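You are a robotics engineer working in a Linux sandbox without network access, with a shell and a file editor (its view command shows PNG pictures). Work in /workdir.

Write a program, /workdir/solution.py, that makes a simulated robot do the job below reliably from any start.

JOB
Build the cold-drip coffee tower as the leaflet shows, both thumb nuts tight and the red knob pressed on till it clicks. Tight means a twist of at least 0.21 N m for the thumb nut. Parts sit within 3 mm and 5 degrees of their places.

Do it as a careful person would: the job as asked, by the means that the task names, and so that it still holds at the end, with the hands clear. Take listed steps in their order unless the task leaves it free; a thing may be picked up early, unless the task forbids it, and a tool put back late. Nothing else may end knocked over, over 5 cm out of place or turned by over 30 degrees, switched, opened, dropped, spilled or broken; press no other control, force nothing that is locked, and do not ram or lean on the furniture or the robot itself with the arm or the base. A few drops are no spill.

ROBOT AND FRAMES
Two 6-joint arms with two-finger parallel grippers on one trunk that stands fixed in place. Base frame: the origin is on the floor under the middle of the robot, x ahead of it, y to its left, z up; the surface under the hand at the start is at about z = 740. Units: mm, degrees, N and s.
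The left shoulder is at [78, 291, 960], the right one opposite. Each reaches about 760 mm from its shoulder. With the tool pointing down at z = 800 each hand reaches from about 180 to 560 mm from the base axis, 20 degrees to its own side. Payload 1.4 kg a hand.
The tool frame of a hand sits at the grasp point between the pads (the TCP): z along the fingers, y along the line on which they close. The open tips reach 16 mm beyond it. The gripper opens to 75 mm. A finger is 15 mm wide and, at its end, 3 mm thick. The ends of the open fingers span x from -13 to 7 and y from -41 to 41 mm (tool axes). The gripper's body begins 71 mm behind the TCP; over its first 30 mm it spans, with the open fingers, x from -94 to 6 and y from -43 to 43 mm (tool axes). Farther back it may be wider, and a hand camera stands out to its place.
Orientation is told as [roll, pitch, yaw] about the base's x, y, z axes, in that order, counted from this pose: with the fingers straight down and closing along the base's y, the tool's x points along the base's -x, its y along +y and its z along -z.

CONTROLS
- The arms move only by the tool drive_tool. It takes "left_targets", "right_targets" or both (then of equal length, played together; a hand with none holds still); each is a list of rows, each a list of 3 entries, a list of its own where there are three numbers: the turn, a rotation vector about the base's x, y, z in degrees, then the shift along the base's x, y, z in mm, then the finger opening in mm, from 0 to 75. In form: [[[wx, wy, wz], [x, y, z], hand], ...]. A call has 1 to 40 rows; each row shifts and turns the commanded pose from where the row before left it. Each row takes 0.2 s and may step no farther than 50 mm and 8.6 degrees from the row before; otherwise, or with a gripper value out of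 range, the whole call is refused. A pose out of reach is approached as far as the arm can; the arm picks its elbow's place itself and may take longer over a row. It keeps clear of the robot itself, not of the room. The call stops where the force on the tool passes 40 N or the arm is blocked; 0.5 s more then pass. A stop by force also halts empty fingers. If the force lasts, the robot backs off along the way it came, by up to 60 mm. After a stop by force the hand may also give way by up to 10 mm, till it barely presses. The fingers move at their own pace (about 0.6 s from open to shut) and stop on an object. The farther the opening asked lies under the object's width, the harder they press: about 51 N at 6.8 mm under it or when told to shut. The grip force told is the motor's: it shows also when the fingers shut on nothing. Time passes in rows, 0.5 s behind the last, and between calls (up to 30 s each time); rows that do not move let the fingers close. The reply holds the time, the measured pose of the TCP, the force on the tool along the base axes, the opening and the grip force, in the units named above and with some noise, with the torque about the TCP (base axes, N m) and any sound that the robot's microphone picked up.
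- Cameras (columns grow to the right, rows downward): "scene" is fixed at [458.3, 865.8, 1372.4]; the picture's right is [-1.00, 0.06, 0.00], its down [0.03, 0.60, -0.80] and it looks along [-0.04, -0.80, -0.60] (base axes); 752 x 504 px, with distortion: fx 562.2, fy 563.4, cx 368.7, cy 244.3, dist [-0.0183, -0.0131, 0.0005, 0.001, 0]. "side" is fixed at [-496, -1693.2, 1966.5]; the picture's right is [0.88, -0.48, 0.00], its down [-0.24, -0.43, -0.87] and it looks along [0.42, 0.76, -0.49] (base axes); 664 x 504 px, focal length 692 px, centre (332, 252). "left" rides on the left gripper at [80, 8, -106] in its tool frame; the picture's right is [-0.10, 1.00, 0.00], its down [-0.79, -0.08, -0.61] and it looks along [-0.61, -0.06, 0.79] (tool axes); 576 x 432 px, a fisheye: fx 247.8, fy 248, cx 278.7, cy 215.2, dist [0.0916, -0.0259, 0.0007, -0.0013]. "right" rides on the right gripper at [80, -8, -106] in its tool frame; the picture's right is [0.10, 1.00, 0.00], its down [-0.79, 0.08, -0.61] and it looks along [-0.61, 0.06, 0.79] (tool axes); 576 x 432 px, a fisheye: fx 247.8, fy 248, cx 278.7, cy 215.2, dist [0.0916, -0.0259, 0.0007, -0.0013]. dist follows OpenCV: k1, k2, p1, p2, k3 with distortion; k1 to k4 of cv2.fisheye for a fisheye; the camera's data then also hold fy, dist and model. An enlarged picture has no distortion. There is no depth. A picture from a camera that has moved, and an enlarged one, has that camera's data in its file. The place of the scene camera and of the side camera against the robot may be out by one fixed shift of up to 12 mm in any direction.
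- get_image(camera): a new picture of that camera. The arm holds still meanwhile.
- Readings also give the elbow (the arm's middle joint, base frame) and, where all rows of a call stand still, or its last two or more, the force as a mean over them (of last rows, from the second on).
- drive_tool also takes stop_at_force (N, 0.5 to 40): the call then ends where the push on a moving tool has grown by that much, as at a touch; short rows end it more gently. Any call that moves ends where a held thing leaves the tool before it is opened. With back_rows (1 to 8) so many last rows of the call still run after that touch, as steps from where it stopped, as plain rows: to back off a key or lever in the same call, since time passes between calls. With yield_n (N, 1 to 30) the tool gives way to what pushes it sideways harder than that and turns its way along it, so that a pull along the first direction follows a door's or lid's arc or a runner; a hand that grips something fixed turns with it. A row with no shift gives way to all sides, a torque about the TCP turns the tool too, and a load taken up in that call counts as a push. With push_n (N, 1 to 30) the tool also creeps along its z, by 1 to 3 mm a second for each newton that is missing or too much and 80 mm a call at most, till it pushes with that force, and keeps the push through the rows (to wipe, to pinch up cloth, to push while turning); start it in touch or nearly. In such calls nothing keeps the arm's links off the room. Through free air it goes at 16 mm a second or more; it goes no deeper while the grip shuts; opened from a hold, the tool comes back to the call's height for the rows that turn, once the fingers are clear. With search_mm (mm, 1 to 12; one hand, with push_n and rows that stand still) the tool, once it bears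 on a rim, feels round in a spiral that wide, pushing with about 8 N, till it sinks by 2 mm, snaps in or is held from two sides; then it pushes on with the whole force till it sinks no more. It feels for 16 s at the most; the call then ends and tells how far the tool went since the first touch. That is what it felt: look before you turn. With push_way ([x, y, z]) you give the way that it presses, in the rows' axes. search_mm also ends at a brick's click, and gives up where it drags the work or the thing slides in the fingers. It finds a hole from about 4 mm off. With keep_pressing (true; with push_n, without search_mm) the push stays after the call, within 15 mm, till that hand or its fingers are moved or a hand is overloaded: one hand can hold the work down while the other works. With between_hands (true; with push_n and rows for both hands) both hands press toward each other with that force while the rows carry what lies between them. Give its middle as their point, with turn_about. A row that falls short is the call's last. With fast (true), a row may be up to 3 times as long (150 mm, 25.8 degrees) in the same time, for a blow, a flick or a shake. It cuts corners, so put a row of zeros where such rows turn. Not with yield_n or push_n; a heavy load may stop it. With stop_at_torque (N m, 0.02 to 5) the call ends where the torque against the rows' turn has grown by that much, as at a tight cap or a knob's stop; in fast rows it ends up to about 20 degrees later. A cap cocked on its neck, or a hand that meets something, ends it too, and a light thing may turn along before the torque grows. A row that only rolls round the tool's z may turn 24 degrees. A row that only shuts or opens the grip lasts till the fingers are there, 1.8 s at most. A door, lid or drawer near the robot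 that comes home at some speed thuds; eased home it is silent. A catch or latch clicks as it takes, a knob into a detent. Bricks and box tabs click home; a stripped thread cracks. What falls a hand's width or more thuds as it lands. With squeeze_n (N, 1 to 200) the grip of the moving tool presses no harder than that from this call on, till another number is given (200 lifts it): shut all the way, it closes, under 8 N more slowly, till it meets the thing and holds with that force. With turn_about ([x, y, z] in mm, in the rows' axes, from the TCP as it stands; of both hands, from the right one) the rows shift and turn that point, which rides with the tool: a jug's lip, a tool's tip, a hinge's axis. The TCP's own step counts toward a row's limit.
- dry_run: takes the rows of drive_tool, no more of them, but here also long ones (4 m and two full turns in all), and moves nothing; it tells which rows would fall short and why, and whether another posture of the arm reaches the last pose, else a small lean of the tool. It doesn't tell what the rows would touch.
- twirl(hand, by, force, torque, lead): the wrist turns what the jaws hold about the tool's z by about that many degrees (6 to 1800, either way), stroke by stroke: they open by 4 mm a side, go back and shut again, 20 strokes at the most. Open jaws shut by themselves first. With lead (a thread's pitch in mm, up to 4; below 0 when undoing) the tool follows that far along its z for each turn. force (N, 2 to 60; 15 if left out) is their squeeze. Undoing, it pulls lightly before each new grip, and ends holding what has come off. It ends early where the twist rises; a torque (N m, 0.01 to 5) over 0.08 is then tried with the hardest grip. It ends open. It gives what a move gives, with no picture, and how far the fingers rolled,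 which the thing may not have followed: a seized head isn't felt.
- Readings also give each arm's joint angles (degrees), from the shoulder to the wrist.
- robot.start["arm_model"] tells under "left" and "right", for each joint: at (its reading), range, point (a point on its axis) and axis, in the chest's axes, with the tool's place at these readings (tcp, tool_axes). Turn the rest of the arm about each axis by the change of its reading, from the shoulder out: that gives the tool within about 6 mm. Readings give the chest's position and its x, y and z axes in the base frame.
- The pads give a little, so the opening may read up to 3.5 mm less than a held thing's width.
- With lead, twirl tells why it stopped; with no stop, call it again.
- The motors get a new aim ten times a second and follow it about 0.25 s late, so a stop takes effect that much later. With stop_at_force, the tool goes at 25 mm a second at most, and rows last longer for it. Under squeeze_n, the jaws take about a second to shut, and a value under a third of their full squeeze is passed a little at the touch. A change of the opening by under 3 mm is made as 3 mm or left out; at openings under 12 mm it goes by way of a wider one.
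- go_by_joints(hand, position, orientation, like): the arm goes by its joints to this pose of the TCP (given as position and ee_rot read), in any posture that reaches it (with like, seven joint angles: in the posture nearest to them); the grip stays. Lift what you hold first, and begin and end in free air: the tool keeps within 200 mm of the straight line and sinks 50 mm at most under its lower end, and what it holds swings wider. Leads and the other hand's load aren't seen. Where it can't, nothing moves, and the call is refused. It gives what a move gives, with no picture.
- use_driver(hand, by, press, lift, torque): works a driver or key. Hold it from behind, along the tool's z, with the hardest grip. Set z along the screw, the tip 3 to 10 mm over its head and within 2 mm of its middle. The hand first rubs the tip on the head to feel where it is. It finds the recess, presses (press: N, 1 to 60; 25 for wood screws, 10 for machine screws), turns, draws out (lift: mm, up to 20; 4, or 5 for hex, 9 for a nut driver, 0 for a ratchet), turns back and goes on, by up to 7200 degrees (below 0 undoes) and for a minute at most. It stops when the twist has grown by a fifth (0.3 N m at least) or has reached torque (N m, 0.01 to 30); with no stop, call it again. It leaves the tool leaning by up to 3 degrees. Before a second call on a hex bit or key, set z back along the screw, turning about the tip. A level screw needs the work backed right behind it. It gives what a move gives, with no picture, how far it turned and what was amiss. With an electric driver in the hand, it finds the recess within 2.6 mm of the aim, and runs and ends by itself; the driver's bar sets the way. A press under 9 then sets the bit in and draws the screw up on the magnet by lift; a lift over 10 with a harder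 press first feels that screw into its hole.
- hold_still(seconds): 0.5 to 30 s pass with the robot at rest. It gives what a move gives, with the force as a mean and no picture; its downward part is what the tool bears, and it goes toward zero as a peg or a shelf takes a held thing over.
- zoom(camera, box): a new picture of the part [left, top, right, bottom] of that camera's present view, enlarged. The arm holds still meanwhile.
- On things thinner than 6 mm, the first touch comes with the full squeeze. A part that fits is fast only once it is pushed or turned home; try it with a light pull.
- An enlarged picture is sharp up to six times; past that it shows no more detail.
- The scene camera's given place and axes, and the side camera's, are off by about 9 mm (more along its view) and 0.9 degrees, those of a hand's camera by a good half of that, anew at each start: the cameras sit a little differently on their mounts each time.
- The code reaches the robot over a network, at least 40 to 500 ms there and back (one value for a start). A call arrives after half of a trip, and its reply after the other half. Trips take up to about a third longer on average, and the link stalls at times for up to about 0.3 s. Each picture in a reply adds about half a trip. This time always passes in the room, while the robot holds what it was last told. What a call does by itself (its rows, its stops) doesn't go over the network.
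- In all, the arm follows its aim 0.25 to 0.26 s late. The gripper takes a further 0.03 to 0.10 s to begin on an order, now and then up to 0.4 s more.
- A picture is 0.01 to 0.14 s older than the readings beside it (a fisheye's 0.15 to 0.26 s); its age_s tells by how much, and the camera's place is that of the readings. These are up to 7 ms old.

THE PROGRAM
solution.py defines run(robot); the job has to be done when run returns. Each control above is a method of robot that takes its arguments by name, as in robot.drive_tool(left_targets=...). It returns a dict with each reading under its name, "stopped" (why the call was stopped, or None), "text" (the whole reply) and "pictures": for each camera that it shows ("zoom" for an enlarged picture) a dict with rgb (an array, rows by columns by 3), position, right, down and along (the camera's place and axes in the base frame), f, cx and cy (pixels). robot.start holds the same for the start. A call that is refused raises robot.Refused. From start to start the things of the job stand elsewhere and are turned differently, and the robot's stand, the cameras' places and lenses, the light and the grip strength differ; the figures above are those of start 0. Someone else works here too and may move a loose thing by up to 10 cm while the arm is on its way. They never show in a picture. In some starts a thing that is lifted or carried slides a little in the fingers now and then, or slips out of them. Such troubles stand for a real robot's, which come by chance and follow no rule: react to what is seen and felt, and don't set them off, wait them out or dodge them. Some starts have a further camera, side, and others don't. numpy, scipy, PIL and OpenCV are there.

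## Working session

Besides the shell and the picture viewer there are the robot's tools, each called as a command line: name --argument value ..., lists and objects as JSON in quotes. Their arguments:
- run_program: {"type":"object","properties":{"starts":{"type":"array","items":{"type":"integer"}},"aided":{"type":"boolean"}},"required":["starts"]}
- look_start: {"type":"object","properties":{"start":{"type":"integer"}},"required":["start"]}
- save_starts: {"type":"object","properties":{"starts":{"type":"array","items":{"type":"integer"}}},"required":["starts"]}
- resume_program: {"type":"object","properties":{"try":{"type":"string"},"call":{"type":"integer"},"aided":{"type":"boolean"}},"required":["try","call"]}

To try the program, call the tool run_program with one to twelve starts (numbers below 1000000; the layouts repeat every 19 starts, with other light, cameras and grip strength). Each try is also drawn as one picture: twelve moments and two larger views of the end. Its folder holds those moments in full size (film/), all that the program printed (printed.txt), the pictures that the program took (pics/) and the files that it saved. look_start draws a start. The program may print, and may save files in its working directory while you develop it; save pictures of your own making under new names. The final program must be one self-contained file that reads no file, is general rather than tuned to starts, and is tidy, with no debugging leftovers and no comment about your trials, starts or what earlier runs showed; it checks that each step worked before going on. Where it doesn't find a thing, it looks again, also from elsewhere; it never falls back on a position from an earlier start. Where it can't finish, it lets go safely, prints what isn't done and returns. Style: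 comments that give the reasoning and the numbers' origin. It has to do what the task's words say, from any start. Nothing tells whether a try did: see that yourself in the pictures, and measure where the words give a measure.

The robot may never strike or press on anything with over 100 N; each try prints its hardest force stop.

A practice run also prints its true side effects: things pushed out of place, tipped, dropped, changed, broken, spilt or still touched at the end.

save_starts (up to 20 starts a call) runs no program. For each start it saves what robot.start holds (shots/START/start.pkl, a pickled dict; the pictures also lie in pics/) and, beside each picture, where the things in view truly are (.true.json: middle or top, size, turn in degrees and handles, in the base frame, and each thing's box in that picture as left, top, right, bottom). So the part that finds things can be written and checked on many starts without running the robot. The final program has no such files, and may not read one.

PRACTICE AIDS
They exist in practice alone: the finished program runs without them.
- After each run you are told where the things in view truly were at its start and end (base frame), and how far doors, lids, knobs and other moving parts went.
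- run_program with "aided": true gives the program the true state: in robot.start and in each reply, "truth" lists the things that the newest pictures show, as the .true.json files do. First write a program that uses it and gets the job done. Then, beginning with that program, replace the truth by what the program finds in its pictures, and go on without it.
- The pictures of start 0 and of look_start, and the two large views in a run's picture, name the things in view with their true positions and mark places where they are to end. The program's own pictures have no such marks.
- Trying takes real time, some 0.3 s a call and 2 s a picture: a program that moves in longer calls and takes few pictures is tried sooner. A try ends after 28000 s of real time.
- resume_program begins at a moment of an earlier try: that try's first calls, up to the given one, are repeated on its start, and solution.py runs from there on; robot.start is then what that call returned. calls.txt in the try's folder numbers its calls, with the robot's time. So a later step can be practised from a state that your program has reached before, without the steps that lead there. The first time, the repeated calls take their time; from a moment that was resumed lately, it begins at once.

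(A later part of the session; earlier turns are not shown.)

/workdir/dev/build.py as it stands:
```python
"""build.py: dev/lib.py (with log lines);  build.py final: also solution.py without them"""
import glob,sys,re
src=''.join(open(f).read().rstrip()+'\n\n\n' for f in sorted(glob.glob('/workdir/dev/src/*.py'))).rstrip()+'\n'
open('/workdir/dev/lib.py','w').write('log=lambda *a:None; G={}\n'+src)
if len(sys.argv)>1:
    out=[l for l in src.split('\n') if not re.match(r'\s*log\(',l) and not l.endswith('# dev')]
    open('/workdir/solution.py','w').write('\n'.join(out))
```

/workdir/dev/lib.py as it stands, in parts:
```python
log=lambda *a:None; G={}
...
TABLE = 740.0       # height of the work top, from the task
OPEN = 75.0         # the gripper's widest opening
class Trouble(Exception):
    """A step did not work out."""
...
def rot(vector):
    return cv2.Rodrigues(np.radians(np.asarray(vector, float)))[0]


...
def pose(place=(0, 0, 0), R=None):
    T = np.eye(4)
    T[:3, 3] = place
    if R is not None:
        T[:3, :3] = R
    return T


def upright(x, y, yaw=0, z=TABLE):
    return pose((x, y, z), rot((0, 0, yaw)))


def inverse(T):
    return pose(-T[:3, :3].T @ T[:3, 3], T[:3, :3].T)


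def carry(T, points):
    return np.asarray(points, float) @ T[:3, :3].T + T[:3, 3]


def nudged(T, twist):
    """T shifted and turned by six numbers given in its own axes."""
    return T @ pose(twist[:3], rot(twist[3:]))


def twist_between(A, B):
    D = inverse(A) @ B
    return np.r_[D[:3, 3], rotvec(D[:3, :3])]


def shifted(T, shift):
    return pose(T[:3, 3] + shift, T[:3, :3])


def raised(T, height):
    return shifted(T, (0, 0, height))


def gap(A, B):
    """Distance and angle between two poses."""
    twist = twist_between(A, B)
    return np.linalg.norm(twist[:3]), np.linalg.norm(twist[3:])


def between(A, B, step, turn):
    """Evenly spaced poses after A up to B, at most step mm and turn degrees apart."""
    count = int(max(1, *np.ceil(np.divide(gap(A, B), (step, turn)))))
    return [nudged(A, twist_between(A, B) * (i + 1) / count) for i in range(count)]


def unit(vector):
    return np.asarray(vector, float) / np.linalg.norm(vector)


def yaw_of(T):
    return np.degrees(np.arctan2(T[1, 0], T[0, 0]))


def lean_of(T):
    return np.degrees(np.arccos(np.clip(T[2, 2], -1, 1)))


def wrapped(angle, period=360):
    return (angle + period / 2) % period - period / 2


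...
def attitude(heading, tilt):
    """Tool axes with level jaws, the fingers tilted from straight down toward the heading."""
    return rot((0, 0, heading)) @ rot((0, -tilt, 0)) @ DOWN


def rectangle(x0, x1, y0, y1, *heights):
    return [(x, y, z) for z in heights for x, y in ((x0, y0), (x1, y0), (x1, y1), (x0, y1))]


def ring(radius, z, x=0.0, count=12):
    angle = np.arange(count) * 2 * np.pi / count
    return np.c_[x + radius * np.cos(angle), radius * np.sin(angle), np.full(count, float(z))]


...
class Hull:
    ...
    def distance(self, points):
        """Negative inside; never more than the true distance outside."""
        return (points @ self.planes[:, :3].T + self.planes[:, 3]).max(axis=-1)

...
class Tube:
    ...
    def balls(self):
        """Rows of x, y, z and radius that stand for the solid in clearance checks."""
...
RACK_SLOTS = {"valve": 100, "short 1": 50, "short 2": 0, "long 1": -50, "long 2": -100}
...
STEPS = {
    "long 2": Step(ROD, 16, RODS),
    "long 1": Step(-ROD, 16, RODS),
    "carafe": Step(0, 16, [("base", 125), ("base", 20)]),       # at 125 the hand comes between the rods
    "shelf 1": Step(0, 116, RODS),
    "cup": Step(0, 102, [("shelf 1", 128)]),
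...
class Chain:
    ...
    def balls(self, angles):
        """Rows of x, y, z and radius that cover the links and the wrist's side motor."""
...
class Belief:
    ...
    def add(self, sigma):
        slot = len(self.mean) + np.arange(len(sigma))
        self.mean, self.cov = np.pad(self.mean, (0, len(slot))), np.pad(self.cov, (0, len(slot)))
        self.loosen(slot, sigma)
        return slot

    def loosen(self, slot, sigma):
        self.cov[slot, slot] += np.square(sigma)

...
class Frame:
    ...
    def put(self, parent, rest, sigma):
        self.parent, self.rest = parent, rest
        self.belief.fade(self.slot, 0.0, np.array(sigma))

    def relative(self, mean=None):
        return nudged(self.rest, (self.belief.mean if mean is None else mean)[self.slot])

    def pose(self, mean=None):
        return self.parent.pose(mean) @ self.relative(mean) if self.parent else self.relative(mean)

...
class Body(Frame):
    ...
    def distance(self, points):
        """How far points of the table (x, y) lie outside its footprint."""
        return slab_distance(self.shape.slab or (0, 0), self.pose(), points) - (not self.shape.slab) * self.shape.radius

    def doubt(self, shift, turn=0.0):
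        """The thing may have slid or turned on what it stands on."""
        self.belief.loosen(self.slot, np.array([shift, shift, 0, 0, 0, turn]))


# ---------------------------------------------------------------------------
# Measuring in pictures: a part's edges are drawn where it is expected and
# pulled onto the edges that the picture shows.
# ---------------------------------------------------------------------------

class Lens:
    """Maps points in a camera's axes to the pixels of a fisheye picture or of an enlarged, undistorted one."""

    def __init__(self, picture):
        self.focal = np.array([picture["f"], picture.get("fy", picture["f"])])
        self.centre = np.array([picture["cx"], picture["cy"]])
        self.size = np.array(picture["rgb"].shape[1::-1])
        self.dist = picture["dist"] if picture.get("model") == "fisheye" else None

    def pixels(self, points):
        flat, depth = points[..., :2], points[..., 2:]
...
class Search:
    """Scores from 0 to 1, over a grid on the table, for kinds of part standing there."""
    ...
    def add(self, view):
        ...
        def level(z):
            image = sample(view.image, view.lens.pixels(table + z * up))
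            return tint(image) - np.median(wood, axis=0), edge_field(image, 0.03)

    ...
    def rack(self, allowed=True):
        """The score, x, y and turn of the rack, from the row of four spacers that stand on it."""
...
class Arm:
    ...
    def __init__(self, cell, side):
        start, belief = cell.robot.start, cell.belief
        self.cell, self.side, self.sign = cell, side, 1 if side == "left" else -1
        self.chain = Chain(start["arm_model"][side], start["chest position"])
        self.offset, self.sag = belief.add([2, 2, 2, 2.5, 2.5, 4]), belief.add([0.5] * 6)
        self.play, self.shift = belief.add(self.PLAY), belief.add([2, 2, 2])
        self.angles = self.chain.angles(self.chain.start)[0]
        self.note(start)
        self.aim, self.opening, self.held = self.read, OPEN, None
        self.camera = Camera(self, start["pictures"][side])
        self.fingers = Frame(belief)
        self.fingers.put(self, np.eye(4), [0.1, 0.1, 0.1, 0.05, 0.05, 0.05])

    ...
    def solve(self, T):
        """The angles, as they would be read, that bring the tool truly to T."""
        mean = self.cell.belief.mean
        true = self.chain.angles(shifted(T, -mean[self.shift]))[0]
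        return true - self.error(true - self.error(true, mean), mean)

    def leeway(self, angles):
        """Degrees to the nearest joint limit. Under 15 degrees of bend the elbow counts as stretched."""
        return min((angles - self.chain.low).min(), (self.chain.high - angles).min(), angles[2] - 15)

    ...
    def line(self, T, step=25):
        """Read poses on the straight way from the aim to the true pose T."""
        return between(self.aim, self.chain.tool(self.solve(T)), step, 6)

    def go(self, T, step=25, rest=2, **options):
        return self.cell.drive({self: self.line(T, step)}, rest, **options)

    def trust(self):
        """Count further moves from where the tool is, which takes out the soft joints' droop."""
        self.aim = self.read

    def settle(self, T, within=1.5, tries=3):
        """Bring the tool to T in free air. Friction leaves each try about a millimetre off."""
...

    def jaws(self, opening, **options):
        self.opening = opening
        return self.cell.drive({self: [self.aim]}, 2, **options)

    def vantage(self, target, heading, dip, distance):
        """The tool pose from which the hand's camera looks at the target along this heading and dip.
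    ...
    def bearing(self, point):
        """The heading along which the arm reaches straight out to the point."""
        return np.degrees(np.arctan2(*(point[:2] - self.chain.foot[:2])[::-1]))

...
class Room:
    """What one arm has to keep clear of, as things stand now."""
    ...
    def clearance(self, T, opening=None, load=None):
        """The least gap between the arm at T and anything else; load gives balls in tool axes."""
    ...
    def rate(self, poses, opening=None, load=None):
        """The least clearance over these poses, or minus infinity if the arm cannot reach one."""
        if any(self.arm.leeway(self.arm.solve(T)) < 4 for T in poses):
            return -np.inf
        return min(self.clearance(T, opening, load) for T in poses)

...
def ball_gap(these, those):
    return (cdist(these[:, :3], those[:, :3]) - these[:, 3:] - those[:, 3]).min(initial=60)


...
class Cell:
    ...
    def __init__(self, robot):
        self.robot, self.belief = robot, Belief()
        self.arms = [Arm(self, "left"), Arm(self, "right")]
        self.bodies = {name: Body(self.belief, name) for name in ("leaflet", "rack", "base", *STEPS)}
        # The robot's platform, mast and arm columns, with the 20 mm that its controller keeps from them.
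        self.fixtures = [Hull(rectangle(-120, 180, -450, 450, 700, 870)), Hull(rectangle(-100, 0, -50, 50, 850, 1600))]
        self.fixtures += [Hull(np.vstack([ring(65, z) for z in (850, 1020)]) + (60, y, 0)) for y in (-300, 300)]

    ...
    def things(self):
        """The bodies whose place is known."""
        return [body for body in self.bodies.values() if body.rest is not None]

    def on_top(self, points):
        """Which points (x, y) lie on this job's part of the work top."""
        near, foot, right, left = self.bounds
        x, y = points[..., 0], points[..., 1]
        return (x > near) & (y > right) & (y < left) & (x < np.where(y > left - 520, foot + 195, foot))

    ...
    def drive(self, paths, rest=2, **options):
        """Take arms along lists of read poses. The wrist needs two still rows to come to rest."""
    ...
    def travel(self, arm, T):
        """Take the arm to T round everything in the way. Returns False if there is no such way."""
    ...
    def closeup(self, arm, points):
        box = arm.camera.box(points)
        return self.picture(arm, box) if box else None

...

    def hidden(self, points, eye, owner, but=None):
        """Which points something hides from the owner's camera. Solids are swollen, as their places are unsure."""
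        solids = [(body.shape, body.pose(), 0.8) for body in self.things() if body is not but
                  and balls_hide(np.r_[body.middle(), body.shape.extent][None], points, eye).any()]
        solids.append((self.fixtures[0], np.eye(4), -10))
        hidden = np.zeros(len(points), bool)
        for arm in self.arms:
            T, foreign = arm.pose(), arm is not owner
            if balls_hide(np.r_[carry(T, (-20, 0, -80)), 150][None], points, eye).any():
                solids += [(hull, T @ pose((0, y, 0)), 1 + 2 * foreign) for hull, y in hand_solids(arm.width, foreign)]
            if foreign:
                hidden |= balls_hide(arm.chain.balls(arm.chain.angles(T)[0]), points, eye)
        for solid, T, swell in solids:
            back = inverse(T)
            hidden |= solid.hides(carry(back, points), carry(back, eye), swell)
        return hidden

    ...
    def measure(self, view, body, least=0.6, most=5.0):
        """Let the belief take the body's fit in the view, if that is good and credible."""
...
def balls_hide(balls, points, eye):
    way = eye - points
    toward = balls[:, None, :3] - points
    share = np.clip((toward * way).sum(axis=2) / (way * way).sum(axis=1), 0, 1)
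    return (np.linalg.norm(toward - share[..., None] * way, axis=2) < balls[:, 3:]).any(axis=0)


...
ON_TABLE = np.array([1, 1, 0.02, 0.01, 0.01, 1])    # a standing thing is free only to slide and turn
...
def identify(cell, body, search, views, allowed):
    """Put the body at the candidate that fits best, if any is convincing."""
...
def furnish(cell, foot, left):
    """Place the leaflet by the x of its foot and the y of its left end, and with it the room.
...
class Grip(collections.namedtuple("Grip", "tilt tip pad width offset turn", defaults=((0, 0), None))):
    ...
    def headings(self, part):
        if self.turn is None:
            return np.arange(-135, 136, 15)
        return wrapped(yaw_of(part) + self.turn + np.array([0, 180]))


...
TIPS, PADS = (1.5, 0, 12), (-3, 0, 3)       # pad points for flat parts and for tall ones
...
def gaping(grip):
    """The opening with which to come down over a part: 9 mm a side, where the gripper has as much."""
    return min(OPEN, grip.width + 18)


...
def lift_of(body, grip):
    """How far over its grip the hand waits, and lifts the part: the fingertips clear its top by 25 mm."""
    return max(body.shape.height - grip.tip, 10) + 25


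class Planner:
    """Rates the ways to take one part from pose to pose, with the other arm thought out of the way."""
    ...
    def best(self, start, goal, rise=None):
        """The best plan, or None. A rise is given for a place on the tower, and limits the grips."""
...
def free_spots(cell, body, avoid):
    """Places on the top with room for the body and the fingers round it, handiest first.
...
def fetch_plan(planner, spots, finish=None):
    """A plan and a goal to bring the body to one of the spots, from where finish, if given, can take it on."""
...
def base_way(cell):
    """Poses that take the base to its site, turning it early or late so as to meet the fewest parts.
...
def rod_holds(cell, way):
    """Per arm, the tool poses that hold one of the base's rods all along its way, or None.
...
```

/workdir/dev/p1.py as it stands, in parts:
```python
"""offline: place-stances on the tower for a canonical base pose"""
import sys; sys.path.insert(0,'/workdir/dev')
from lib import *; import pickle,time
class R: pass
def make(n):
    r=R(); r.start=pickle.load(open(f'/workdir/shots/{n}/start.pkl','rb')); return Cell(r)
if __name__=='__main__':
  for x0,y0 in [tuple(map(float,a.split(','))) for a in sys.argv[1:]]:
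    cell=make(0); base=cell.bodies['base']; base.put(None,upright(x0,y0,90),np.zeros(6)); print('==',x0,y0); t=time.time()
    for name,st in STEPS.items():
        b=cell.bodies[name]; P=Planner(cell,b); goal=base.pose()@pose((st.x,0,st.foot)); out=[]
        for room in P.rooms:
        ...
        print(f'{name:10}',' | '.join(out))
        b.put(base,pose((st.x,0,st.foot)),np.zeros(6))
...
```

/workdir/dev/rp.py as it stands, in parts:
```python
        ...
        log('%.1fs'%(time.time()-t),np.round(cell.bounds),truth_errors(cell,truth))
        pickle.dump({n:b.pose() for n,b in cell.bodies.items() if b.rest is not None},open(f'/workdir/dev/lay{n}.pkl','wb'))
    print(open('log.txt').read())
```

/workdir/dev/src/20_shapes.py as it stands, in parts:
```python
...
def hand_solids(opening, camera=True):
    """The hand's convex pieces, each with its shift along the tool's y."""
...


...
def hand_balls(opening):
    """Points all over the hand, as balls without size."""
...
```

```bash
cd /workdir; python3 - <<'E'
p='/workdir/dev/src/50_arm.py'; s=open(p).read()
s=s.replace('''    def jaws(self, opening, **options):''','''    def nudge(self, shift, point=None, **options):
        """Shift a point that rides with the tool by the first three joints alone.

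        The wrist sticks over its first 0.6 degrees, which would spoil a small move by 2 mm.
        """
        point = np.zeros(3) if point is None else carry(inverse(self.pose()), point)
        angles, steps = self.chain.angles(self.aim)[0], np.eye(6)[:3]
        slopes = [carry(self.chain.tool(angles + step), point) - carry(self.aim, point) for step in 0.01 * steps]
        angles += 0.01 * np.linalg.solve(np.transpose(slopes), shift) @ steps
        return self.cell.drive({self: between(self.aim, self.chain.tool(angles), 3, 6)}, **options)

    def jaws(self, opening, **options):''')
s=s.replace("self.aim, self.opening, self.held = self.read, OPEN, None","self.aim, self.opening, self.held, self.grip = self.read, OPEN, None, None")
open(p,'w').write(s)

p='/workdir/dev/src/30_chain.py'; s=open(p).read()
s=s.replace('''        self.belief.loosen(self.slot, np.array([shift, shift, 0, 0, 0, turn]))
''','''        self.belief.loosen(self.slot, np.array([shift, shift, 0, 0, 0, turn]))

    def doubt_grip(self, shift, turn):
        """The thing may have slid in the plane of the pads that hold it, or swung between them."""
        hand = inverse(self.relative())
        along, across, deep = hand[:3, :3].T
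        swing = np.r_[np.cross(carry(hand, self.parent.grip.pad), np.radians(across)), across]
        for twist in (np.r_[shift * along, 0, 0, 0], np.r_[shift * deep, 0, 0, 0], turn * swing):
            self.belief.cov[np.ix_(self.slot, self.slot)] += np.outer(twist, twist)

    def bounds(self, margin):
        """Points round the thing, for a camera to frame."""
        heights = (-margin, self.shape.height + margin)
        if self.shape.slab:
            x, y = np.divide(self.shape.slab[:2], 2) + margin
            return carry(self.pose(), rectangle(-x, x, -y, y, *heights))
        return carry(self.pose(), np.vstack([ring(self.shape.radius + margin, z) for z in heights]))
''')
open(p,'w').write(s)

p='/workdir/dev/src/60_room.py'; s=open(p).read()
s=s.replace('''        self.bodies = {name''','''        self.bounds = self.site = None
        self.bodies = {name''')
s=s.replace('''    def on_top(self''','''    def tower(self):
        """The base and the parts that are on it."""
        def root(body):
            return root(body.parent) if isinstance(body.parent, Body) else body

        return [body for body in self.things() if root(body).kind == "base"]

    def on_top(self''')
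open(p,'w').write(s)
E
cat > dev/src/75_hands.py <<'E'
# ---------------------------------------------------------------------------
# Getting about, and looking
# ---------------------------------------------------------------------------

def park(arm):
    """Take the arm high up on its own side."""
    for x, y, z in ((290, 400, 1040), (260, 450, 1050), (380, 420, 1060), (300, 300, 1100)):
        place = np.array([x, arm.sign * y, z])
        T = pose(place, attitude(arm.bearing(place), 30))
        if gap(arm.pose(), T)[0] < 30 or (Room(arm).rate([T]) > 15 and arm.cell.travel(arm, T)):
            return


def bring(arm, T, *later):
    """Take the arm to T. The other arm makes way for that, and for the later poses."""
    other = arm.cell.other(arm)
    if min(ball_gap(arm.balls(each), other.balls()) for each in (T, *later)) < 15:
        park(other)
    if not arm.cell.travel(arm, T):
        park(other)
        if not arm.cell.travel(arm, T):
            raise Trouble(f"the {arm.side} arm finds no way")


def watch(arm, points, busy=(), distances=(210, 280), dips=(12, 28, 45)):
    """Take the arm to where its camera has a clear view of the points. Returns whether it got there.

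    The other hand will pass through the busy poses. Its own camera tells little along its line
    of sight, so this one should look across that line.
    """
    cell, target = arm.cell, points.mean(axis=0)
    worker, room = cell.other(arm), Room(arm)
    room.balls = np.vstack([room.balls] + [worker.balls(T) for T in busy])
    sight = unit((target - worker.camera.pose()[:3, 3])[:2])
    poses = [arm.vantage(target, arm.bearing(target) + turn, dip, distance)
             for turn in range(-60, 61, 15) for dip in dips for distance in distances]
    here, options = arm.pose(), []
    for T in [here, *poses]:
        camera = T @ arm.camera.relative()
        eye, angles = camera[:3, 3], arm.solve(T)
        # The fingers fill the view from 30 degrees off the tool's z on.
        local = (target - eye) @ T[:3, :3]
        if arm.leeway(angles) > 6 and -0.5 < local[0] / local[2] < 0.1 and abs(local[1]) < 0.4 * local[2]:
            across = np.sqrt(1 - (sight @ unit((target - eye)[:2])) ** 2) if busy else 0
            score = 5 * across - np.linalg.norm(target - eye) / 70 - abs(angles[4]) / 60 + 0.7 * (T is here)
            options.append((score + 10 * (1 - cell.hidden(points, eye, arm, fingers=False).mean()), T))
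    options = (T for _, T in sorted(options, key=lambda option: -option[0]) if room.clearance(T) > 14)
    return any(T is here or cell.travel(arm, T) for T in itertools.islice(options, 3))


def confirm(arm, body, doubt=3):
    """Measure afresh a thing that rests on the table or the rack. Returns False if it is not about there."""
    cell = arm.cell
    view = cell.closeup(arm, body.bounds(15))
    for shift in (doubt, 10):
        (body.parent or body).doubt(shift, shift / 2)
        if cell.measure(view, body, least=0.7):
            return True
    return False


def seek(cell, body):
    """Look for a thing round its last known place, from several sides, and then all over the top."""
    spots = [(x, y) for x in (480, 290, 650) for y in (-100, 100, -300, 300, -490, 490)]
    if body.rest is not None:
        last = body.pose()[:2, 3]
        spots = [last] * 2 + sorted(spots, key=lambda spot: np.linalg.norm(spot - last))
    body.rest = None
    for count, (x, y) in enumerate(spots):
        search = Search([body.kind], x - 150, x + 150, y - 150, y + 150)
        allowed, points = cell.on_top(search.grid), ring(130, TABLE + 20) + (x, y, 0)
        arm = cell.arms[y < 0]
        if allowed.mean() > 0.1 and watch(arm, points, distances=(330, 400), dips=(65, 75) if count % 2 else (45, 55)):
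            view = cell.closeup(arm, points)
            search.add(view)
            if identify(cell, body, search, [view], allowed) and cell.measure(view, body):
                log('found', body.name, body.pose()[:3, 3])
                return
            body.rest = None
    raise Trouble(f"the {body.kind} is not to be found")


# ---------------------------------------------------------------------------
# Taking and setting down
# ---------------------------------------------------------------------------

SQUEEZE = 40    # N; ample for parts of 100 g at most
GUARD = 14      # N; a careful move ends at this push, which is just over the joints' friction


def holding(arm):
    """Whether the jaws stand at the held part's width; the pads give by up to 3.5 mm."""
    return -5 < arm.width - arm.grip.width < 2.5


def take(arm, body, grip, heading):
    """Grip a standing part and lift it clear."""
    cell, planned, lift = arm.cell, body.pose(), lift_of(body, grip)

    def facing():
        return heading + (grip.turn is not None) * wrapped(yaw_of(body.pose()) - yaw_of(planned), 180)

    def over(height):
        return raised(grip.tool(body.pose(), facing()), height)

    arm.opening = gaping(grip)
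    bring(arm, over(lift), over(0))
    if not confirm(arm, body):
        seek(cell, body)
    if gap(planned, body.pose())[0] > 15:
        raise Trouble(f"the {body.kind} has been moved")
    arm.settle(over(lift), within=3)
    arm.trust()
    if arm.go(over(8), stop_at_force=GUARD)["stopped"] or not confirm(arm, body, 1):
        arm.go(over(lift))
        raise Trouble(f"the fingers did not get round the {body.kind}")
    arm.settle(over(8))
    for _ in range(3):
        miss = over(0)[:3, 3] - arm.pose()[:3, 3]
        log('take miss', miss)
        if np.linalg.norm(miss) < 1.2:
            break
        arm.nudge(miss)
    slip = twist_between(arm.pose(), over(0))
    arm.grip = grip
    arm.jaws(0, squeeze_n=SQUEEZE)
    log('closed', arm.width, slip)
    if not holding(arm):
        arm.jaws(gaping(grip))
        arm.go(over(lift))
        raise Trouble(f"the fingers did not close well on the {body.kind}")
    # The jaws centre the part and square it. A round one counts as turned to the hand's heading.
    part = body.pose() if body.shape.slab else pose(body.pose()[:3, 3], rot((0, 0, heading)))
    in_hand = nudged(np.eye(4), slip * (1, 0, 1, 0, 1, 0)) @ inverse(over(0)) @ part
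    arm.held = body
    body.put(arm, in_hand, [0.25, 0.25, 0.25, 0.4, 0.4, 0.4])
    body.doubt_grip(1, 1.5)
    arm.trust()
    arm.go(raised(arm.pose(), lift), step=10)
    check_hold(arm)


def check_hold(arm):
    """Raise Trouble if the held part has left the fingers; it is then thought to lie below them."""
    if not holding(arm):
        body, arm.held = arm.held, None
        body.put(None, upright(*body.pose()[:2, 3]), ON_TABLE * 10)
        raise Trouble(f"the {body.kind} slipped out of the fingers")


def release(arm, parent, rest, sigma, rise):
    """Open by 3 mm a side, leave the part at this rest, and draw the hand off by the freest of a few ways."""
    body, arm.held = arm.held, None
    arm.jaws(min(OPEN, arm.grip.width + 6))
    body.put(parent, rest, sigma)
    room, here = Room(arm, [body]), arm.pose()
    back = -here[:3, 2] * (body.shape.radius + 30)
    ways = [between(here, shifted(here, shift), 12, 6) for shift in ((0, 0, rise), back, back / 2 + (0, 0, rise / 2))]
    way = max(ways, key=lambda way: min(room.rate(way), 8))
    arm.trust()
    arm.go(way[-1], step=10, rest=0)


def set_down(arm, goal, heading):
    """Stand the held part on the table."""
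    body, lift = arm.held, lift_of(arm.held, arm.grip)
    part = goal if body.shape.slab else pose(goal[:3, 3], rot((0, 0, heading)))
    if body.shape.slab:
        part = min((part @ upright(0, 0, turn, 0) for turn in (0, 180)),
                   key=lambda T: gap(T @ inverse(body.relative()), arm.grip.tool(goal, heading))[1])

    def over(height):
        return raised(part, height) @ inverse(body.relative())

    bring(arm, over(lift), over(0))
    check_hold(arm)
    body.doubt_grip(2, 3)
    arm.cell.measure(arm.cell.closeup(arm, body.bounds(10)), body)
    arm.settle(over(lift), within=3)
    arm.trust()
    arm.go(over(8), step=12)
    arm.settle(over(8))
    arm.nudge((0, 0, -11), stop_at_force=6)
    log('set down at', body.pose()[:3, 3], lean_of(body.pose()))
    T = body.pose()
    release(arm, None, upright(*T[:2, 3], yaw_of(T)), ON_TABLE * 2, lift)
    if not confirm(arm, body):
        seek(arm.cell, body)


def relocate(cell, body, avoid=(), finish=None):
    """Move a part to a free spot."""
    plan, goal = fetch_plan(Planner(cell, body), free_spots(cell, body, avoid), finish)
    if plan is None:
        raise Trouble(f"the {body.kind} cannot be moved from where it is")
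    log('relocate', body.name, body.pose()[:2, 3], goal[:2, 3], yaw_of(goal), plan.score, plan.arm.side, plan[2:])
    take(plan.arm, body, plan.grip, plan.take)
    set_down(plan.arm, goal, plan.give)


# ---------------------------------------------------------------------------
# Bringing the base to its site
# ---------------------------------------------------------------------------

def at_site(cell):
    T = cell.bodies["base"].pose()
    return (np.abs(T[:2, 3] - cell.site[:2, 3]) < 12).all() and abs(wrapped(yaw_of(T) - yaw_of(cell.site), 180)) < 6


def move_base(cell):
    """Clear the base's way, take it by both rods and skim it over the top, so that it cannot fall."""
    base = cell.bodies["base"]
    while (found := base_way(cell))[1]:
        way, parts = found
        relocate(cell, max(parts, key=lambda body: body.shape.height), way)
    holds = rod_holds(cell, found[0])
    if holds is None:
        raise Trouble("the base is out of reach")

    def both(poses, **options):
        for arm in cell.arms:
            arm.trust()
        return cell.drive({arm: [arm.chain.tool(arm.solve(T)) for T in poses(arm)] for arm in cell.arms}, **options)

    def behind(T):
        """30 mm back from the rod, level."""
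        return shifted(T, -30 * unit(T[:3, 2] * (1, 1, 0)))

    planned = base.pose()
    for arm in cell.arms:
        arm.opening = 34
        bring(arm, behind(holds[arm][0]))
    for arm in cell.arms:
        if not confirm(arm, base):
            seek(cell, base)
    if gap(planned, base.pose())[0] > 15:
        raise Trouble("the base has been moved")
    change = base.pose() @ inverse(planned)
    for _ in range(2):
        both(lambda arm: between(arm.pose(), change @ holds[arm][0], 10, 6))
    for arm in cell.arms:
        cell.measure(cell.closeup(arm, carry(arm.pose(), ring(40, 0))), base)
    change = base.pose() @ inverse(planned)
    for arm in cell.arms:
        arm.settle(change @ holds[arm][0])
        arm.opening = 0
    cell.drive({arm: [arm.aim] for arm in cell.arms}, rest=6, squeeze_n=20)
    log('rods', [arm.width for arm in cell.arms])
    if all(3 < arm.width < 11 for arm in cell.arms):
        # The load pulls each hand down by 4 mm, so 8 mm up just takes the weight off the top.
        count = len(found[0])
        paths = {arm: [shifted(T, (change @ poses[0] - poses[0])[:3, 3] * (1 - i / (count - 1)))
                       for i, T in enumerate(poses)] for arm, poses in holds.items()}
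        both(lambda arm: [raised(T, 8) for T in paths[arm][:1] + paths[arm]] + [raised(paths[arm][-1], z)
                                                                                 for z in (8, 5, 2, 0)])
        rods = [carry(arm.pose(), PADS)[:2] for arm in cell.arms]
        x, y = rods[0] - rods[1]
        log('moved', rods, [arm.width for arm in cell.arms])
        base.put(None, upright(*np.mean(rods, axis=0), np.degrees(np.arctan2(y, x))), ON_TABLE * (4, 4, 1, 1, 1, 3))
    for arm in cell.arms:
        arm.opening = 34
    cell.drive({arm: [arm.aim] for arm in cell.arms})
    both(lambda arm: between(arm.pose(), behind(arm.pose()), 10, 6))
    for arm in cell.arms:
        if not confirm(arm, base, 1):
            seek(cell, base)
E
cat > dev/src/80_tower.py <<'E'
# ---------------------------------------------------------------------------
# Putting parts on the tower. The fits leave half a millimetre and the chamfers
# catch one more, so each entry is steered by both hands' cameras.
# ---------------------------------------------------------------------------

def place_of(cell, name):
    step = STEPS[name]
    return cell.bodies["base"].pose() @ pose((step.x, 0, step.foot))


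class Fitting:
    """The held part on its way down through its gates."""

    def __init__(self, arm, heading):
        self.arm, self.cell, self.body, self.heading = arm, arm.cell, arm.held, heading
        self.step, self.base = STEPS[self.body.name], arm.cell.bodies["base"]
        self.support = self.cell.bodies[self.step.gates[0][0]]

    def axis(self, height):
        """The point, at this height over the table, on the axis of what the part is to go on or in."""
        foot = STEPS[self.support.name].foot if self.support is not self.base else 0
        return carry(self.support.pose(), (self.step.x, 0, height - foot))

    def tool(self, height):
        """The tool pose that holds the part upright with its foot there."""
        yaw = self.heading
        if self.body.shape.slab:
            yaw += wrapped(yaw_of(self.base.pose()) - yaw, 180)
            yaw += 180 * (self.body.relative()[0, 0] > 0)
        return pose(self.axis(height), rot((0, 0, yaw))) @ inverse(self.body.relative())

    def foot(self):
        return self.body.pose()[:3, 3]

    def height(self):
        return self.foot()[2] - TABLE

    def frame(self, gate):
        """Points round the gate and round the part over it."""
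        radius, top = self.body.shape.radius + 8, min(self.body.shape.height + 10, 70)
        return np.vstack([ring(radius, z) for z in (-25, 5, top)]) + self.axis(gate)

    def inspect(self, gate):
        """Measure the part against the tower with both cameras."""
        check_hold(self.arm)
        seen = False
        for arm in (self.cell.other(self.arm), self.arm):
            view = self.cell.closeup(arm, np.vstack([self.frame(gate), self.body.bounds(5)]))
            for body in self.cell.tower():
                self.cell.measure(view, body, least=0.7, most=4)
            if not self.cell.measure(view, self.body):
                self.body.doubt_grip(3, 5)
                if not self.cell.measure(view, self.body):
                    continue
            seen = True
        log('inspect', self.foot() - self.axis(gate), 'lean', round(lean_of(self.body.pose()), 1),
            'yaw', wrapped(yaw_of(self.body.pose()) - yaw_of(self.base.pose()), 180).round(1))
        if not seen:
            raise Trouble(f"the {self.body.kind} is not as it should be in the fingers")

    def centre(self, gate, over):
        """Bring the foot over the gate. Each small move ends a little off by chance, so it may take a few."""
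        for _ in range(5):
            miss = self.axis(gate) - self.foot() + (0, 0, over)
            if np.linalg.norm(miss * (1, 1, 0.3)) < 0.5:
                return
            self.arm.nudge(miss * 0.8, self.foot())
            log('centre', self.foot() - self.axis(gate))

    def enter(self, gate):
        """Take the foot through a gate."""
        arm = self.arm
        for _ in range(4):
            arm.settle(self.tool(gate + 4), within=1, tries=2)
            self.inspect(gate)
            if gap(arm.pose(), self.tool(gate + 4))[1] > 1.3:
                arm.settle(self.tool(gate + 4), within=1, tries=2)
                self.inspect(gate)
            self.centre(gate, 2.5)
            for _ in range(3):
                sink = min(4.5, gate - self.step.foot + 1)
                reply = arm.nudge(self.axis(gate - sink) - self.foot(), self.foot(), stop_at_force=GUARD)
                log('down', self.foot() - self.axis(gate), reply[arm.side + '_contact_force'])
                self.body.doubt_grip(0.3, 0.5)
                self.inspect(gate)
                if self.height() < gate - min(2.2, sink - 2):
                    return
            arm.nudge((0, 0, 10))
        raise Trouble(f"the {self.body.kind} does not go in")

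    def lower(self, height):
        """Go on down what guides the part, to this height."""
        for _ in range(4):
            self.arm.trust()
            reply = self.arm.go(self.tool(height), step=5, stop_at_force=GUARD)
            log('lowered', self.foot() - self.axis(height), reply[self.arm.side + '_contact_force'])
            check_hold(self.arm)
            if self.height() < height + 2.5:
                return
        raise Trouble(f"the {self.body.kind} sticks on its way down")

    def approach(self):
        """Bring the part over its first gate."""
        gate = self.step.gates[0][1]
        bring(self.arm, self.tool(gate + 16), self.tool(self.step.foot))
        self.body.doubt_grip(1.5, 2)
        self.base.doubt(0.5, 0.3)
        self.post(gate)
        self.inspect(gate)

    def post(self, gate):
        busy = [self.tool(height) for height in np.linspace(self.step.foot, gate + 40, 4)]
        if not watch(self.cell.other(self.arm), self.frame(gate), busy):
            log('NO OBSERVER')

    def pass_gates(self):
        self.approach()
        for count, (name, gate) in enumerate(self.step.gates):
            if count:
                self.lower(gate + 6)
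                self.support = self.cell.bodies[name]
                self.post(gate)
            self.enter(gate)

    def seat(self):
        """Lower the part till it rests."""
        self.lower(self.step.foot + 2)
        for _ in range(3):
            reply = self.arm.nudge((0, 0, self.step.foot - 2 - self.height()), self.foot(), stop_at_force=6)
            log('seated', self.foot() - self.axis(self.step.foot), reply[self.arm.side + '_contact_force'])
            if self.height() < self.step.foot + 0.7:
                break

    def let_go(self):
        lean = 1.2 if self.body.kind == "valve" else 0.3       # the valve rod stands loose in a short bore
        rest = inverse(self.support.pose()) @ pose(self.axis(self.step.foot), self.support.pose()[:3, :3])
        self.base.doubt(0.5, 0.3)
        release(self.arm, self.support, rest, [0.3, 0.3, 0.3, lean, lean, 0.3], lift_of(self.body, self.arm.grip))


def mount(cell, body):
    """Bring a part within reach if need be, and put it in its place."""
    step = STEPS[body.name]
    goal, rise = place_of(cell, body.name), step.gates[0][1] + 12 - step.foot
    for _ in range(3):
        planner = Planner(cell, body)
        plan = planner.best(body.pose(), goal, rise)
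        if plan:
            break
        relocate(cell, body, finish=lambda spot: planner.best(spot, goal, rise))
    else:
        raise Trouble(f"no arm can take the {body.kind} to its place")
    log('plan', body.name, round(plan.score, 1), plan.arm.side, plan[2:])
    take(plan.arm, body, plan.grip, plan.take)
    fitting = Fitting(plan.arm, plan.give)
    fitting.pass_gates()
    checkpoint(cell, 'gates', fitting)  # dev
    fitting.seat()
    fitting.let_go()
E
python3 - <<'E'
p='/workdir/dev/src/60_room.py'; s=open(p).read()
s=s.replace("def hidden(self, points, eye, owner, but=None):","def hidden(self, points, eye, owner, but=None, fingers=True):")
s=s.replace("            if balls_hide(np.r_[carry(T, (-20, 0, -80)), 150][None], points, eye).any():","            if (foreign or fingers) and balls_hide(np.r_[carry(T, (-20, 0, -80)), 150][None], points, eye).any():")
open(p,'w').write(s)
p='/workdir/dev/build.py'; s=open(p).read()
s=s.replace("'log=lambda *a:None; G={}\\n'","'log=checkpoint=lambda *a:None; G={}\\n'")
open(p,'w').write(s)
E
python3 dev/build.py
cat > dev/p4.py <<'E'
"""offline: whole sequence of plans on the recorded layouts"""
import sys; sys.path.insert(0,'/workdir/dev')
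from p1 import *
import lib
np.set_printoptions(precision=0,suppress=True,linewidth=200)
def load(n):
    cell=make(n); lay=pickle.load(open(f'/workdir/dev/lay{n}.pkl','rb')); L=lay['leaflet']; furnish(cell,L[0,3],L[1,3]+210)
    for k,T in lay.items():
        if k in RACK_SLOTS: cell.bodies[k].put(cell.bodies['rack'],pose((RACK_SLOTS[k],0,10)),np.zeros(6))
        else: cell.bodies[k].put(None,T,np.zeros(6))
    return cell
def move(cell,body,avoid=(),finish=None):
    plan,goal=fetch_plan(Planner(cell,body),free_spots(cell,body,avoid),finish)
    if plan is None: raise Trouble(f'cannot move {body.name} {body.pose()[:2,3]} yaw {yaw_of(body.pose()):.0f}')
    out.append(f'{body.name}{body.pose()[:2,3]}>{goal[:2,3]}{plan.arm.side[0]}{plan.grip.tilt}:{plan.score:.0f}'); body.put(None,goal,np.zeros(6))
if __name__=='__main__':
  for n in map(int,sys.argv[1:]):
    cell=load(n); out=[]; t=time.time(); base=cell.bodies['base']
    try:
        while (found:=base_way(cell))[1]: move(cell,max(found[1],key=lambda b:b.shape.height),found[0])
        out.append('HOLDS' if rod_holds(cell,found[0]) else 'NOHOLD'); base.put(None,cell.site,np.zeros(6))
    except Trouble as e: out.append('FAIL '+str(e)); base.put(None,cell.site,np.zeros(6))
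    for name,st in STEPS.items():
        b=cell.bodies[name]
        if b.rest is None: continue
        goal,rise=place_of(cell,name),st.gates[0][1]+12-st.foot
        try:
            for _ in range(3):
                P=Planner(cell,b); plan=P.best(b.pose(),goal,rise)
                if plan: break
                move(cell,b,finish=lambda s:P.best(s,goal,rise))
            if plan.score<12: out.append(f'({name}:{plan.score:.0f})')
        except Trouble as e: out.append('FAIL '+str(e))
        b.put(base,pose((st.x,0,st.foot)),np.zeros(6))
    print(n,f'{time.time()-t:.0f}s',' '.join(out),flush=True)
E
(python3 dev/p4.py 0 2 3 4 5 6 7 8 9 > /tmp/a.txt 2>&1 &  python3 dev/p4.py 10 11 12 13 14 15 16 17 18 > /tmp/b.txt 2>&1; wait); cat /tmp/a.txt /tmp/b.txt
```

```text
0 12s carafe[266.  25.]>[340. 220.]l15:26 lid[344. -94.]>[ 360. -180.]r32:23 HOLDS FAIL cannot move carafe [340. 220.] yaw 0 FAIL cannot move shelf 2 [209. 313.] yaw 82 nut 2[656. 454.]>[360. 140.]l42:18 (nut 2:8)
2 24s lid[ 285. -138.]>[ 360. -160.]r5:23 HOLDS FAIL cannot move carafe [567. -11.] yaw -0 FAIL cannot move shelf 2 [242. 268.] yaw 65 (nut 1:11) nut 2[649. 191.]>[420.  80.]l42:18 (nut 2:11) FAIL cannot move knob [ 201. -147.] yaw 0
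3 12s nut 1[289.  27.]>[ 360. -220.]r0:19 FAIL cannot move shelf 2 [330. 190.] yaw 104 nut 1[ 360. -220.]>[ 320. -160.]r0:19 (nut 1:6) nut 2[714. 334.]>[360. 140.]l42:16 (nut 2:8)
4 11s lid[ 313. -104.]>[ 400. -140.]r18:24 FAIL cannot move shelf 1 [377. 162.] yaw 88 FAIL cannot move carafe [523. -49.] yaw -5 nut 2[242. 331.]>[360. 140.]l0:18 (nut 2:8)
5 23s HOLDS FAIL cannot move carafe [512. 163.] yaw 0 FAIL cannot move shelf 2 [219. 382.] yaw 83 FAIL cannot move collar [ 242. -196.] yaw -0 nut 2[585. 183.]>[420.  80.]l25:19 (nut 2:11) FAIL cannot move lid [236. 242.] yaw -0
6 11s knob[232. -65.]>[ 380. -140.]r35:10 shelf 1[297. 187.]>[320. 240.]l5:16 HOLDS FAIL cannot move carafe [ 485. -150.] yaw -0 shelf 1[320. 240.]>[320. 240.]l5:15 nut 2[535. 429.]>[360. 140.]l25:19 (nut 2:8)
7 15s mesh[511.  -1.]>[ 400. -120.]r24:26 disc[351.  72.]>[320. 160.]l5:23 nut 1[419. 153.]>[400. 200.]l25:19 knob[426. -35.]>[ 340. -140.]r25:17 HOLDS FAIL cannot move carafe [ 455. -202.] yaw 1 shelf 2[705. 288.]>[480.  40.]l42:11 nut 2[301. 332.]>[360. 140.]l0:19 (nut 2:8)
8 11s lid[328.  39.]>[400.  80.]l32:24 FAIL cannot move shelf 2 [271. 177.] yaw 98 FAIL cannot move carafe [ 464. -408.] yaw -0 FAIL cannot move nut 2 [186. 187.] yaw 0
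9 13s nut 1[286.  72.]>[340. 140.]l0:19 knob[354. -70.]>[ 380. -320.]r25:17 FAIL cannot move shelf 1 [276. -85.] yaw 82 FAIL cannot move carafe [580. -28.] yaw 0 shelf 1[276. -85.]>[480. -80.]r42:13 FAIL cannot move nut 2 [675. -52.] yaw 0
10 11s disc[326. -72.]>[ 400. -140.]r20:24 HOLDS FAIL cannot move carafe [553.  29.] yaw 0 nut 2[647. 429.]>[360. 140.]l42:18 (nut 2:8)
11 10s mesh[263. -13.]>[ 420. -140.]r24:26 HOLDS FAIL cannot move carafe [641.  35.] yaw -0 nut 2[243. 349.]>[360. 140.]l0:18 (nut 2:8)
12 13s disc[307. -34.]>[ 400. -340.]r20:24 lid[394.  37.]>[ 520. -200.]r32:25 shelf 1[331. 180.]>[300. 220.]l5:15 HOLDS FAIL cannot move carafe [505. -95.] yaw 0 nut 2[618. 244.]>[360. 140.]l25:18 (nut 2:8)
13 14s carafe[298.  49.]>[420. 220.]l15:26 mesh[403. -39.]>[ 360. -220.]r24:27 disc[ 378. -127.]>[ 400. -120.]r35:24 lid[336. 141.]>[400. 320.]l18:24 HOLDS FAIL cannot move carafe [420. 220.] yaw 0 FAIL cannot move shelf 2 [703. 201.] yaw 95 nut 2[641. 334.]>[420.  80.]l42:18 (nut 2:11)
14 15s lid[249. -66.]>[400. -40.]r18:16 HOLDS FAIL cannot move carafe [ 386. -122.] yaw 0 FAIL cannot move disc [ 210. -231.] yaw 4 (nut 1:6) nut 2[440. 358.]>[360. 140.]l0:19 (nut 2:8)
15 12s carafe[216. -24.]>[480.  20.]l15:22 cup[311. -63.]>[ 460. -160.]r20:25 nut 2[238.  58.]>[260. 160.]l0:17 HOLDS FAIL cannot move carafe [480.  20.] yaw 0 shelf 2[655. 213.]>[340. 280.]l42:8 nut 2[260. 160.]>[420.  80.]l25:17 (nut 2:11)
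16 11s mesh[433. -63.]>[ 340. -240.]r24:26 lid[276. -49.]>[ 320. -160.]r5:24 shelf 1[274. 123.]>[440. 260.]l5:16 HOLDS FAIL cannot move carafe [ 394. -350.] yaw 2 nut 2[325. 296.]>[360. 140.]l0:19 (nut 2:8)
17 7s nut 2[292. -96.]>[ 280. -160.]r0:19 FAIL cannot move shelf 1 [426.  97.] yaw 88 FAIL cannot move carafe [ 544. -359.] yaw 0 (mesh:8) shelf 2[296. 133.]>[460.   0.]l42:12 nut 2[ 280. -160.]>[ 380. -160.]r25:17
18 21s FAIL cannot move lid [ 236. -132.] yaw 0 FAIL cannot move carafe [ 394. -376.] yaw 1 FAIL cannot move collar [ 229. -269.] yaw 0 nut 2[577. 282.]>[360. 140.]l25:19 (nut 2:8) FAIL cannot move lid [ 236. -132.] yaw 0
```

```bash
cd /workdir; cat > dev/p5.py <<'E'
import sys; sys.path.insert(0,'/workdir/dev')
from p4 import *
def why(room,T,opening):
    arm=room.arm; links=arm.chain.balls(arm.chain.angles(T)[0]); near=np.vstack([room.balls,links[:4]]); near=np.c_[carry(inverse(T),near[:,:3]),near[:,3]]
    g={f'h{i}':(h.distance(near[:,:3]-(0,y,0))-near[:,3]).min() for i,(h,y) in enumerate(hand_solids(opening))}
    g['links']=ball_gap(links[2:],room.balls); own=hand_balls(opening); own=np.c_[carry(T,own[:,:3]),own[:,3]]
    for i,h in enumerate(room.hulls): g[f'fix{i}']=(h.distance(own[:,:3])-own[:,3]).min(); g[f'fixL{i}']=(h.distance(links[5:,:3])-links[5:,3]).min()
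    g['table']=own[:,2].min()-TABLE
    k=min(g,key=g.get); return f'{k}:{g[k]:.0f}'
def show(n,name,place=False):
    cell=load(n); b=cell.bodies[name]; base=cell.bodies['base']; base.put(None,cell.site,np.zeros(6))
    for k,st in STEPS.items():
        if k==name: break
        cell.bodies[k].put(base,pose((st.x,0,st.foot)),np.zeros(6))
    part=place_of(cell,name) if place else b.pose(); print('==',n,name,part[:3,3],yaw_of(part))
    for a in cell.arms:
        room=Room(a,[b],alone=True)
        for g in GRIPS[b.kind]+FETCH.get(b.kind,[])[:2]:
            o=[]
            for h in g.headings(part):
                T=raised(g.tool(part,h),4); lw=a.leeway(a.solve(T))
                if lw>2: o.append(f'{h:.0f}={why(room,T,g.width+6 if place else gaping(g))}')
            if o: print(a.side[0],g.tilt,' '.join(o))
if __name__=='__main__':
    show(0,'carafe',True); show(18,'lid'); show(2,'knob'); show(8,'nut 2'); show(0,'shelf 2'); show(3,'shelf 2'); show(9,'nut 2'); show(13,'shelf 2')
E
python3 dev/p5.py | cut -c1-230
```

```text
== 0 carafe [298.   0. 756.] 90.0
l 25 -135=h2:-12 -120=h6:-7 -105=h9:-2 -90=h9:-8 -75=h9:-2 -60=h6:-7 -45=h5:-12 -30=h5:-7 -15=h2:-1 0=h2:1 15=h5:-1 30=h2:-7 45=h2:-12
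l 15 -135=h2:-16 -120=h6:-16 -105=h6:-15 -90=h6:-13 -75=h6:-15 -60=h6:-16 -45=h5:-16 -30=h5:-7 -15=h5:-1 0=h2:1 15=h2:-1 30=h2:-7 45=h2:-16 60=h6:-16
l 40 -135=h5:-6 -120=h6:-9 -105=h7:-16 -90=h7:-27 -75=h7:-16 -60=h6:-9 -45=fix0:-13 -30=fix0:-22 -15=fix0:-30 0=fix0:-29 15=fix0:-30 30=fix0:-22 45=fix0:-13
l 55 -135=h5:-13 -120=h6:-16 -105=h7:-17 -90=h7:-27 -75=h7:-17 -60=h6:-16 -45=fix0:-21 -30=fix0:-43 -15=fix0:-50 0=fix0:-50 15=fix0:-50 30=fix0:-43
r 25 -45=h5:-12 -30=h5:-7 -15=h2:-1 0=h2:1 15=h5:-1 30=h2:-7 45=h2:-12 60=h6:-7 75=h9:-2 90=h9:-8 105=h9:-2 120=h6:-7 135=h5:-12
r 15 -60=h6:-16 -45=h5:-16 -30=h5:-7 -15=h5:-1 0=h2:1 15=h2:-1 30=h2:-7 45=h2:-16 60=h6:-16 75=h6:-15 90=h6:-13 105=h6:-15 120=h6:-16 135=h5:-16
r 40 -45=fix0:-13 -30=fix0:-22 -15=fix0:-30 0=fix0:-29 15=fix0:-30 30=fix0:-22 45=fix0:-13 60=h6:-9 75=h7:-16 90=h7:-27 105=h7:-16 120=h6:-9 135=h2:-6
r 55 -30=fix0:-43 -15=fix0:-50 0=fix0:-50 15=fix0:-50 30=fix0:-43 45=fix0:-21 60=h6:-16 75=h7:-17 90=h7:-27 105=h7:-17 120=h6:-16 135=h2:-13
== 18 lid [ 236. -132.  740.] 0.18817005011320911
l 32 -135=links:-17 -120=links:-21 -105=h10:-16 -90=fix0:-7 -75=fix0:-16 -60=fix0:-44 -45=fix0:-63 -30=fix0:-73 -15=fix0:-73 0=fix0:-73 15=fix0:-73 30=fix0:-73
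l 42 -135=links:-35 -120=links:-25 -105=links:-32 -90=links:-25 -75=fix0:-18 -60=fix0:-51 -45=fix0:-77 -30=fix0:-83 -15=fix0:-83 0=fix0:-83 15=fix0:-83 30=fix0:-83
l 18 -135=fix0:-29 -120=fix0:-27 -105=fix0:-22 -90=fix0:-7 -75=fix0:-12 -60=fix0:-30 -45=fix0:-39 -30=fix0:-39 -15=fix0:-39 0=fix0:-39 15=fix0:-39 30=fix0:-39 45=fix0:-39
l 5 -135=fix0:-46 -120=fix0:-42 -105=fix0:-28 -90=fix0:-7 -75=fix0:-8 -60=fix0:-12 -45=fix0:-12 -30=fix0:-12 -15=fix0:-12 0=fix0:-12 15=h2:-16 30=fix0:-12 45=fix0:-12
r 32 -45=fix0:-63 -30=fix0:-73 -15=fix0:-73 0=fix0:-73 15=fix0:-73 30=fix0:-73 45=fix0:-63 60=fix0:-44 75=fix0:-16 90=fix0:-7 105=fix0:-12 120=fix0:-16 135=fix0:-15
r 42 -45=fix0:-77 -30=fix0:-83 -15=fix0:-83 0=fix0:-83 15=fix0:-83 30=fix0:-83 60=fix0:-51 75=fix0:-18 90=fix0:-7 105=fix0:-8 120=fix0:-8
r 18 -60=links:-31 -45=fix0:-39 -30=fix0:-39 -15=fix0:-39 0=fix0:-39 15=fix0:-39 30=fix0:-39 45=fix0:-39 60=fix0:-30 75=links:-13 90=links:-13 105=fix0:-22 120=fix0:-27 135=fix0:-29
r 5 -75=fix0:-8 -60=fix0:-12 -45=fix0:-12 -30=fix0:-12 -15=links:-15 0=links:-23 15=links:-31 30=links:-38 45=links:-37 60=links:-39 75=links:-37 90=links:-37 105=links:-33 120=fix0:-42 135=fix0:-46
== 2 knob [ 201. -147.  740.] 0.02262514583216722
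l 25 -135=fix0:-35 -120=fix0:-35 -105=fix0:-33 -90=fix0:-26 -75=fix0:-40 -60=fix0:-61 -45=fix0:-61 -30=fix0:-61 -15=fix0:-61 0=fix0:-61 15=fix0:-61 30=fix0:-61
l 35 -135=fix0:-27 -120=fix0:-29 -105=fix0:-29 -90=fix0:-26 -75=fix0:-45 -60=fix0:-76 -45=fix0:-84 -30=fix0:-84 -15=fix0:-84 0=fix0:-84 15=fix0:-84 30=fix0:-84
l 42 -135=fix0:-21 -120=fix0:-24 -105=fix0:-26 -90=fix0:-26 -75=fix0:-47 -60=fix0:-82 -45=fix0:-83 -30=fix0:-83 -15=fix0:-83 0=fix0:-83 15=fix0:-83
l 10 -135=fix0:-50 -120=fix0:-50 -105=fix0:-44 -90=fix0:-26 -75=fix0:-29 -60=fix0:-28 -45=fix0:-28 -30=fix0:-28 -15=fix0:-28 0=fix0:-28 15=fix0:-28 30=fix0:-28
r 25 -45=fix0:-61 -30=fix0:-61 -15=fix0:-61 0=fix0:-61 15=fix0:-61 30=fix0:-61 45=fix0:-61 60=fix0:-61 75=fix0:-40 90=fix0:-26 105=fix0:-33 120=fix0:-35 135=fix0:-35
r 35 -45=fix0:-84 -30=fix0:-84 -15=fix0:-84 0=fix0:-84 15=fix0:-84 75=fix0:-45 90=fix0:-26 105=fix0:-29 120=fix0:-29 135=fix0:-27
r 42 -30=fix0:-83 -15=fix0:-83 0=fix0:-83 90=fix0:-26 105=fix0:-26 120=fix0:-24
r 10 -60=fix0:-28 -45=fix0:-28 -30=fix0:-28 -15=fix0:-28 0=fix0:-28 15=fix0:-28 30=fix0:-28 45=fix0:-28 60=fix0:-28 75=fix0:-29 90=fix0:-26 105=fix0:-44 120=fix0:-50 135=fix0:-50
== 8 nut 2 [186. 187. 740.] 2.6002435139733788e-05
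l 0 -135=fix0:-66 -120=fix0:-62 -105=fix0:-59 -90=fix0:-43 -75=fix0:-43 -60=fix0:-40 -45=fix0:-33 -30=fix0:-24 -15=fix0:-13 0=fix0:-7 15=fix0:-13 30=fix0:-24 45=fix0:-33 60=fix0:-40 75=fix0:-43
l 25 -135=fix0:-47 -120=fix0:-47 -105=fix0:-43 -90=fix0:-43 -75=fix0:-53 -60=fix0:-60 -45=fix0:-60 -30=fix0:-60 -15=fix0:-60 0=fix0:-60 15=fix0:-60 30=fix0:-60 45=fix0:-60 60=fix0:-60
l 42 -120=fix0:-37 -105=fix0:-38 -90=fix0:-43 15=fix0:-85 30=fix0:-85
r 0 -45=fix0:-33 -30=fix0:-24 -15=fix0:-13 0=fix0:-7 15=fix0:-13 135=fix0:-66
r 25 -30=fix0:-60 -15=fix0:-60 0=fix0:-60 15=fix0:-60 30=fix0:-60 45=fix0:-60 60=fix0:-60 75=fix0:-53 90=fix0:-43 105=fix0:-43 120=fix0:-47 135=fix0:-47
r 42 -15=fix0:-85 0=fix0:-85 15=fix0:-85 30=fix0:-85 45=fix0:-85 60=fix0:-85 75=fix0:-62 90=fix0:-43 105=fix0:-38 120=fix0:-37 135=fix0:-32
== 0 shelf 2 [209. 313. 740.] 81.52352299841102
l 25 82=fix0:-38
l 5 82=fix0:-34 -98=fix0:-45
l 42 82=fix0:-41
r 42 82=fix0:-41
== 3 shelf 2 [330. 190. 740.] 103.54429781894997
l 25 -76=table:6
l 5 -76=table:6
l 42 -76=table:6
r 25 104=table:6
r 42 104=links:-10
== 9 nut 2 [675. -52. 740.] 0.01872846821267893
r 42 15=table:8 30=table:8
== 13 shelf 2 [703. 201. 740.] 95.44953766716408
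```

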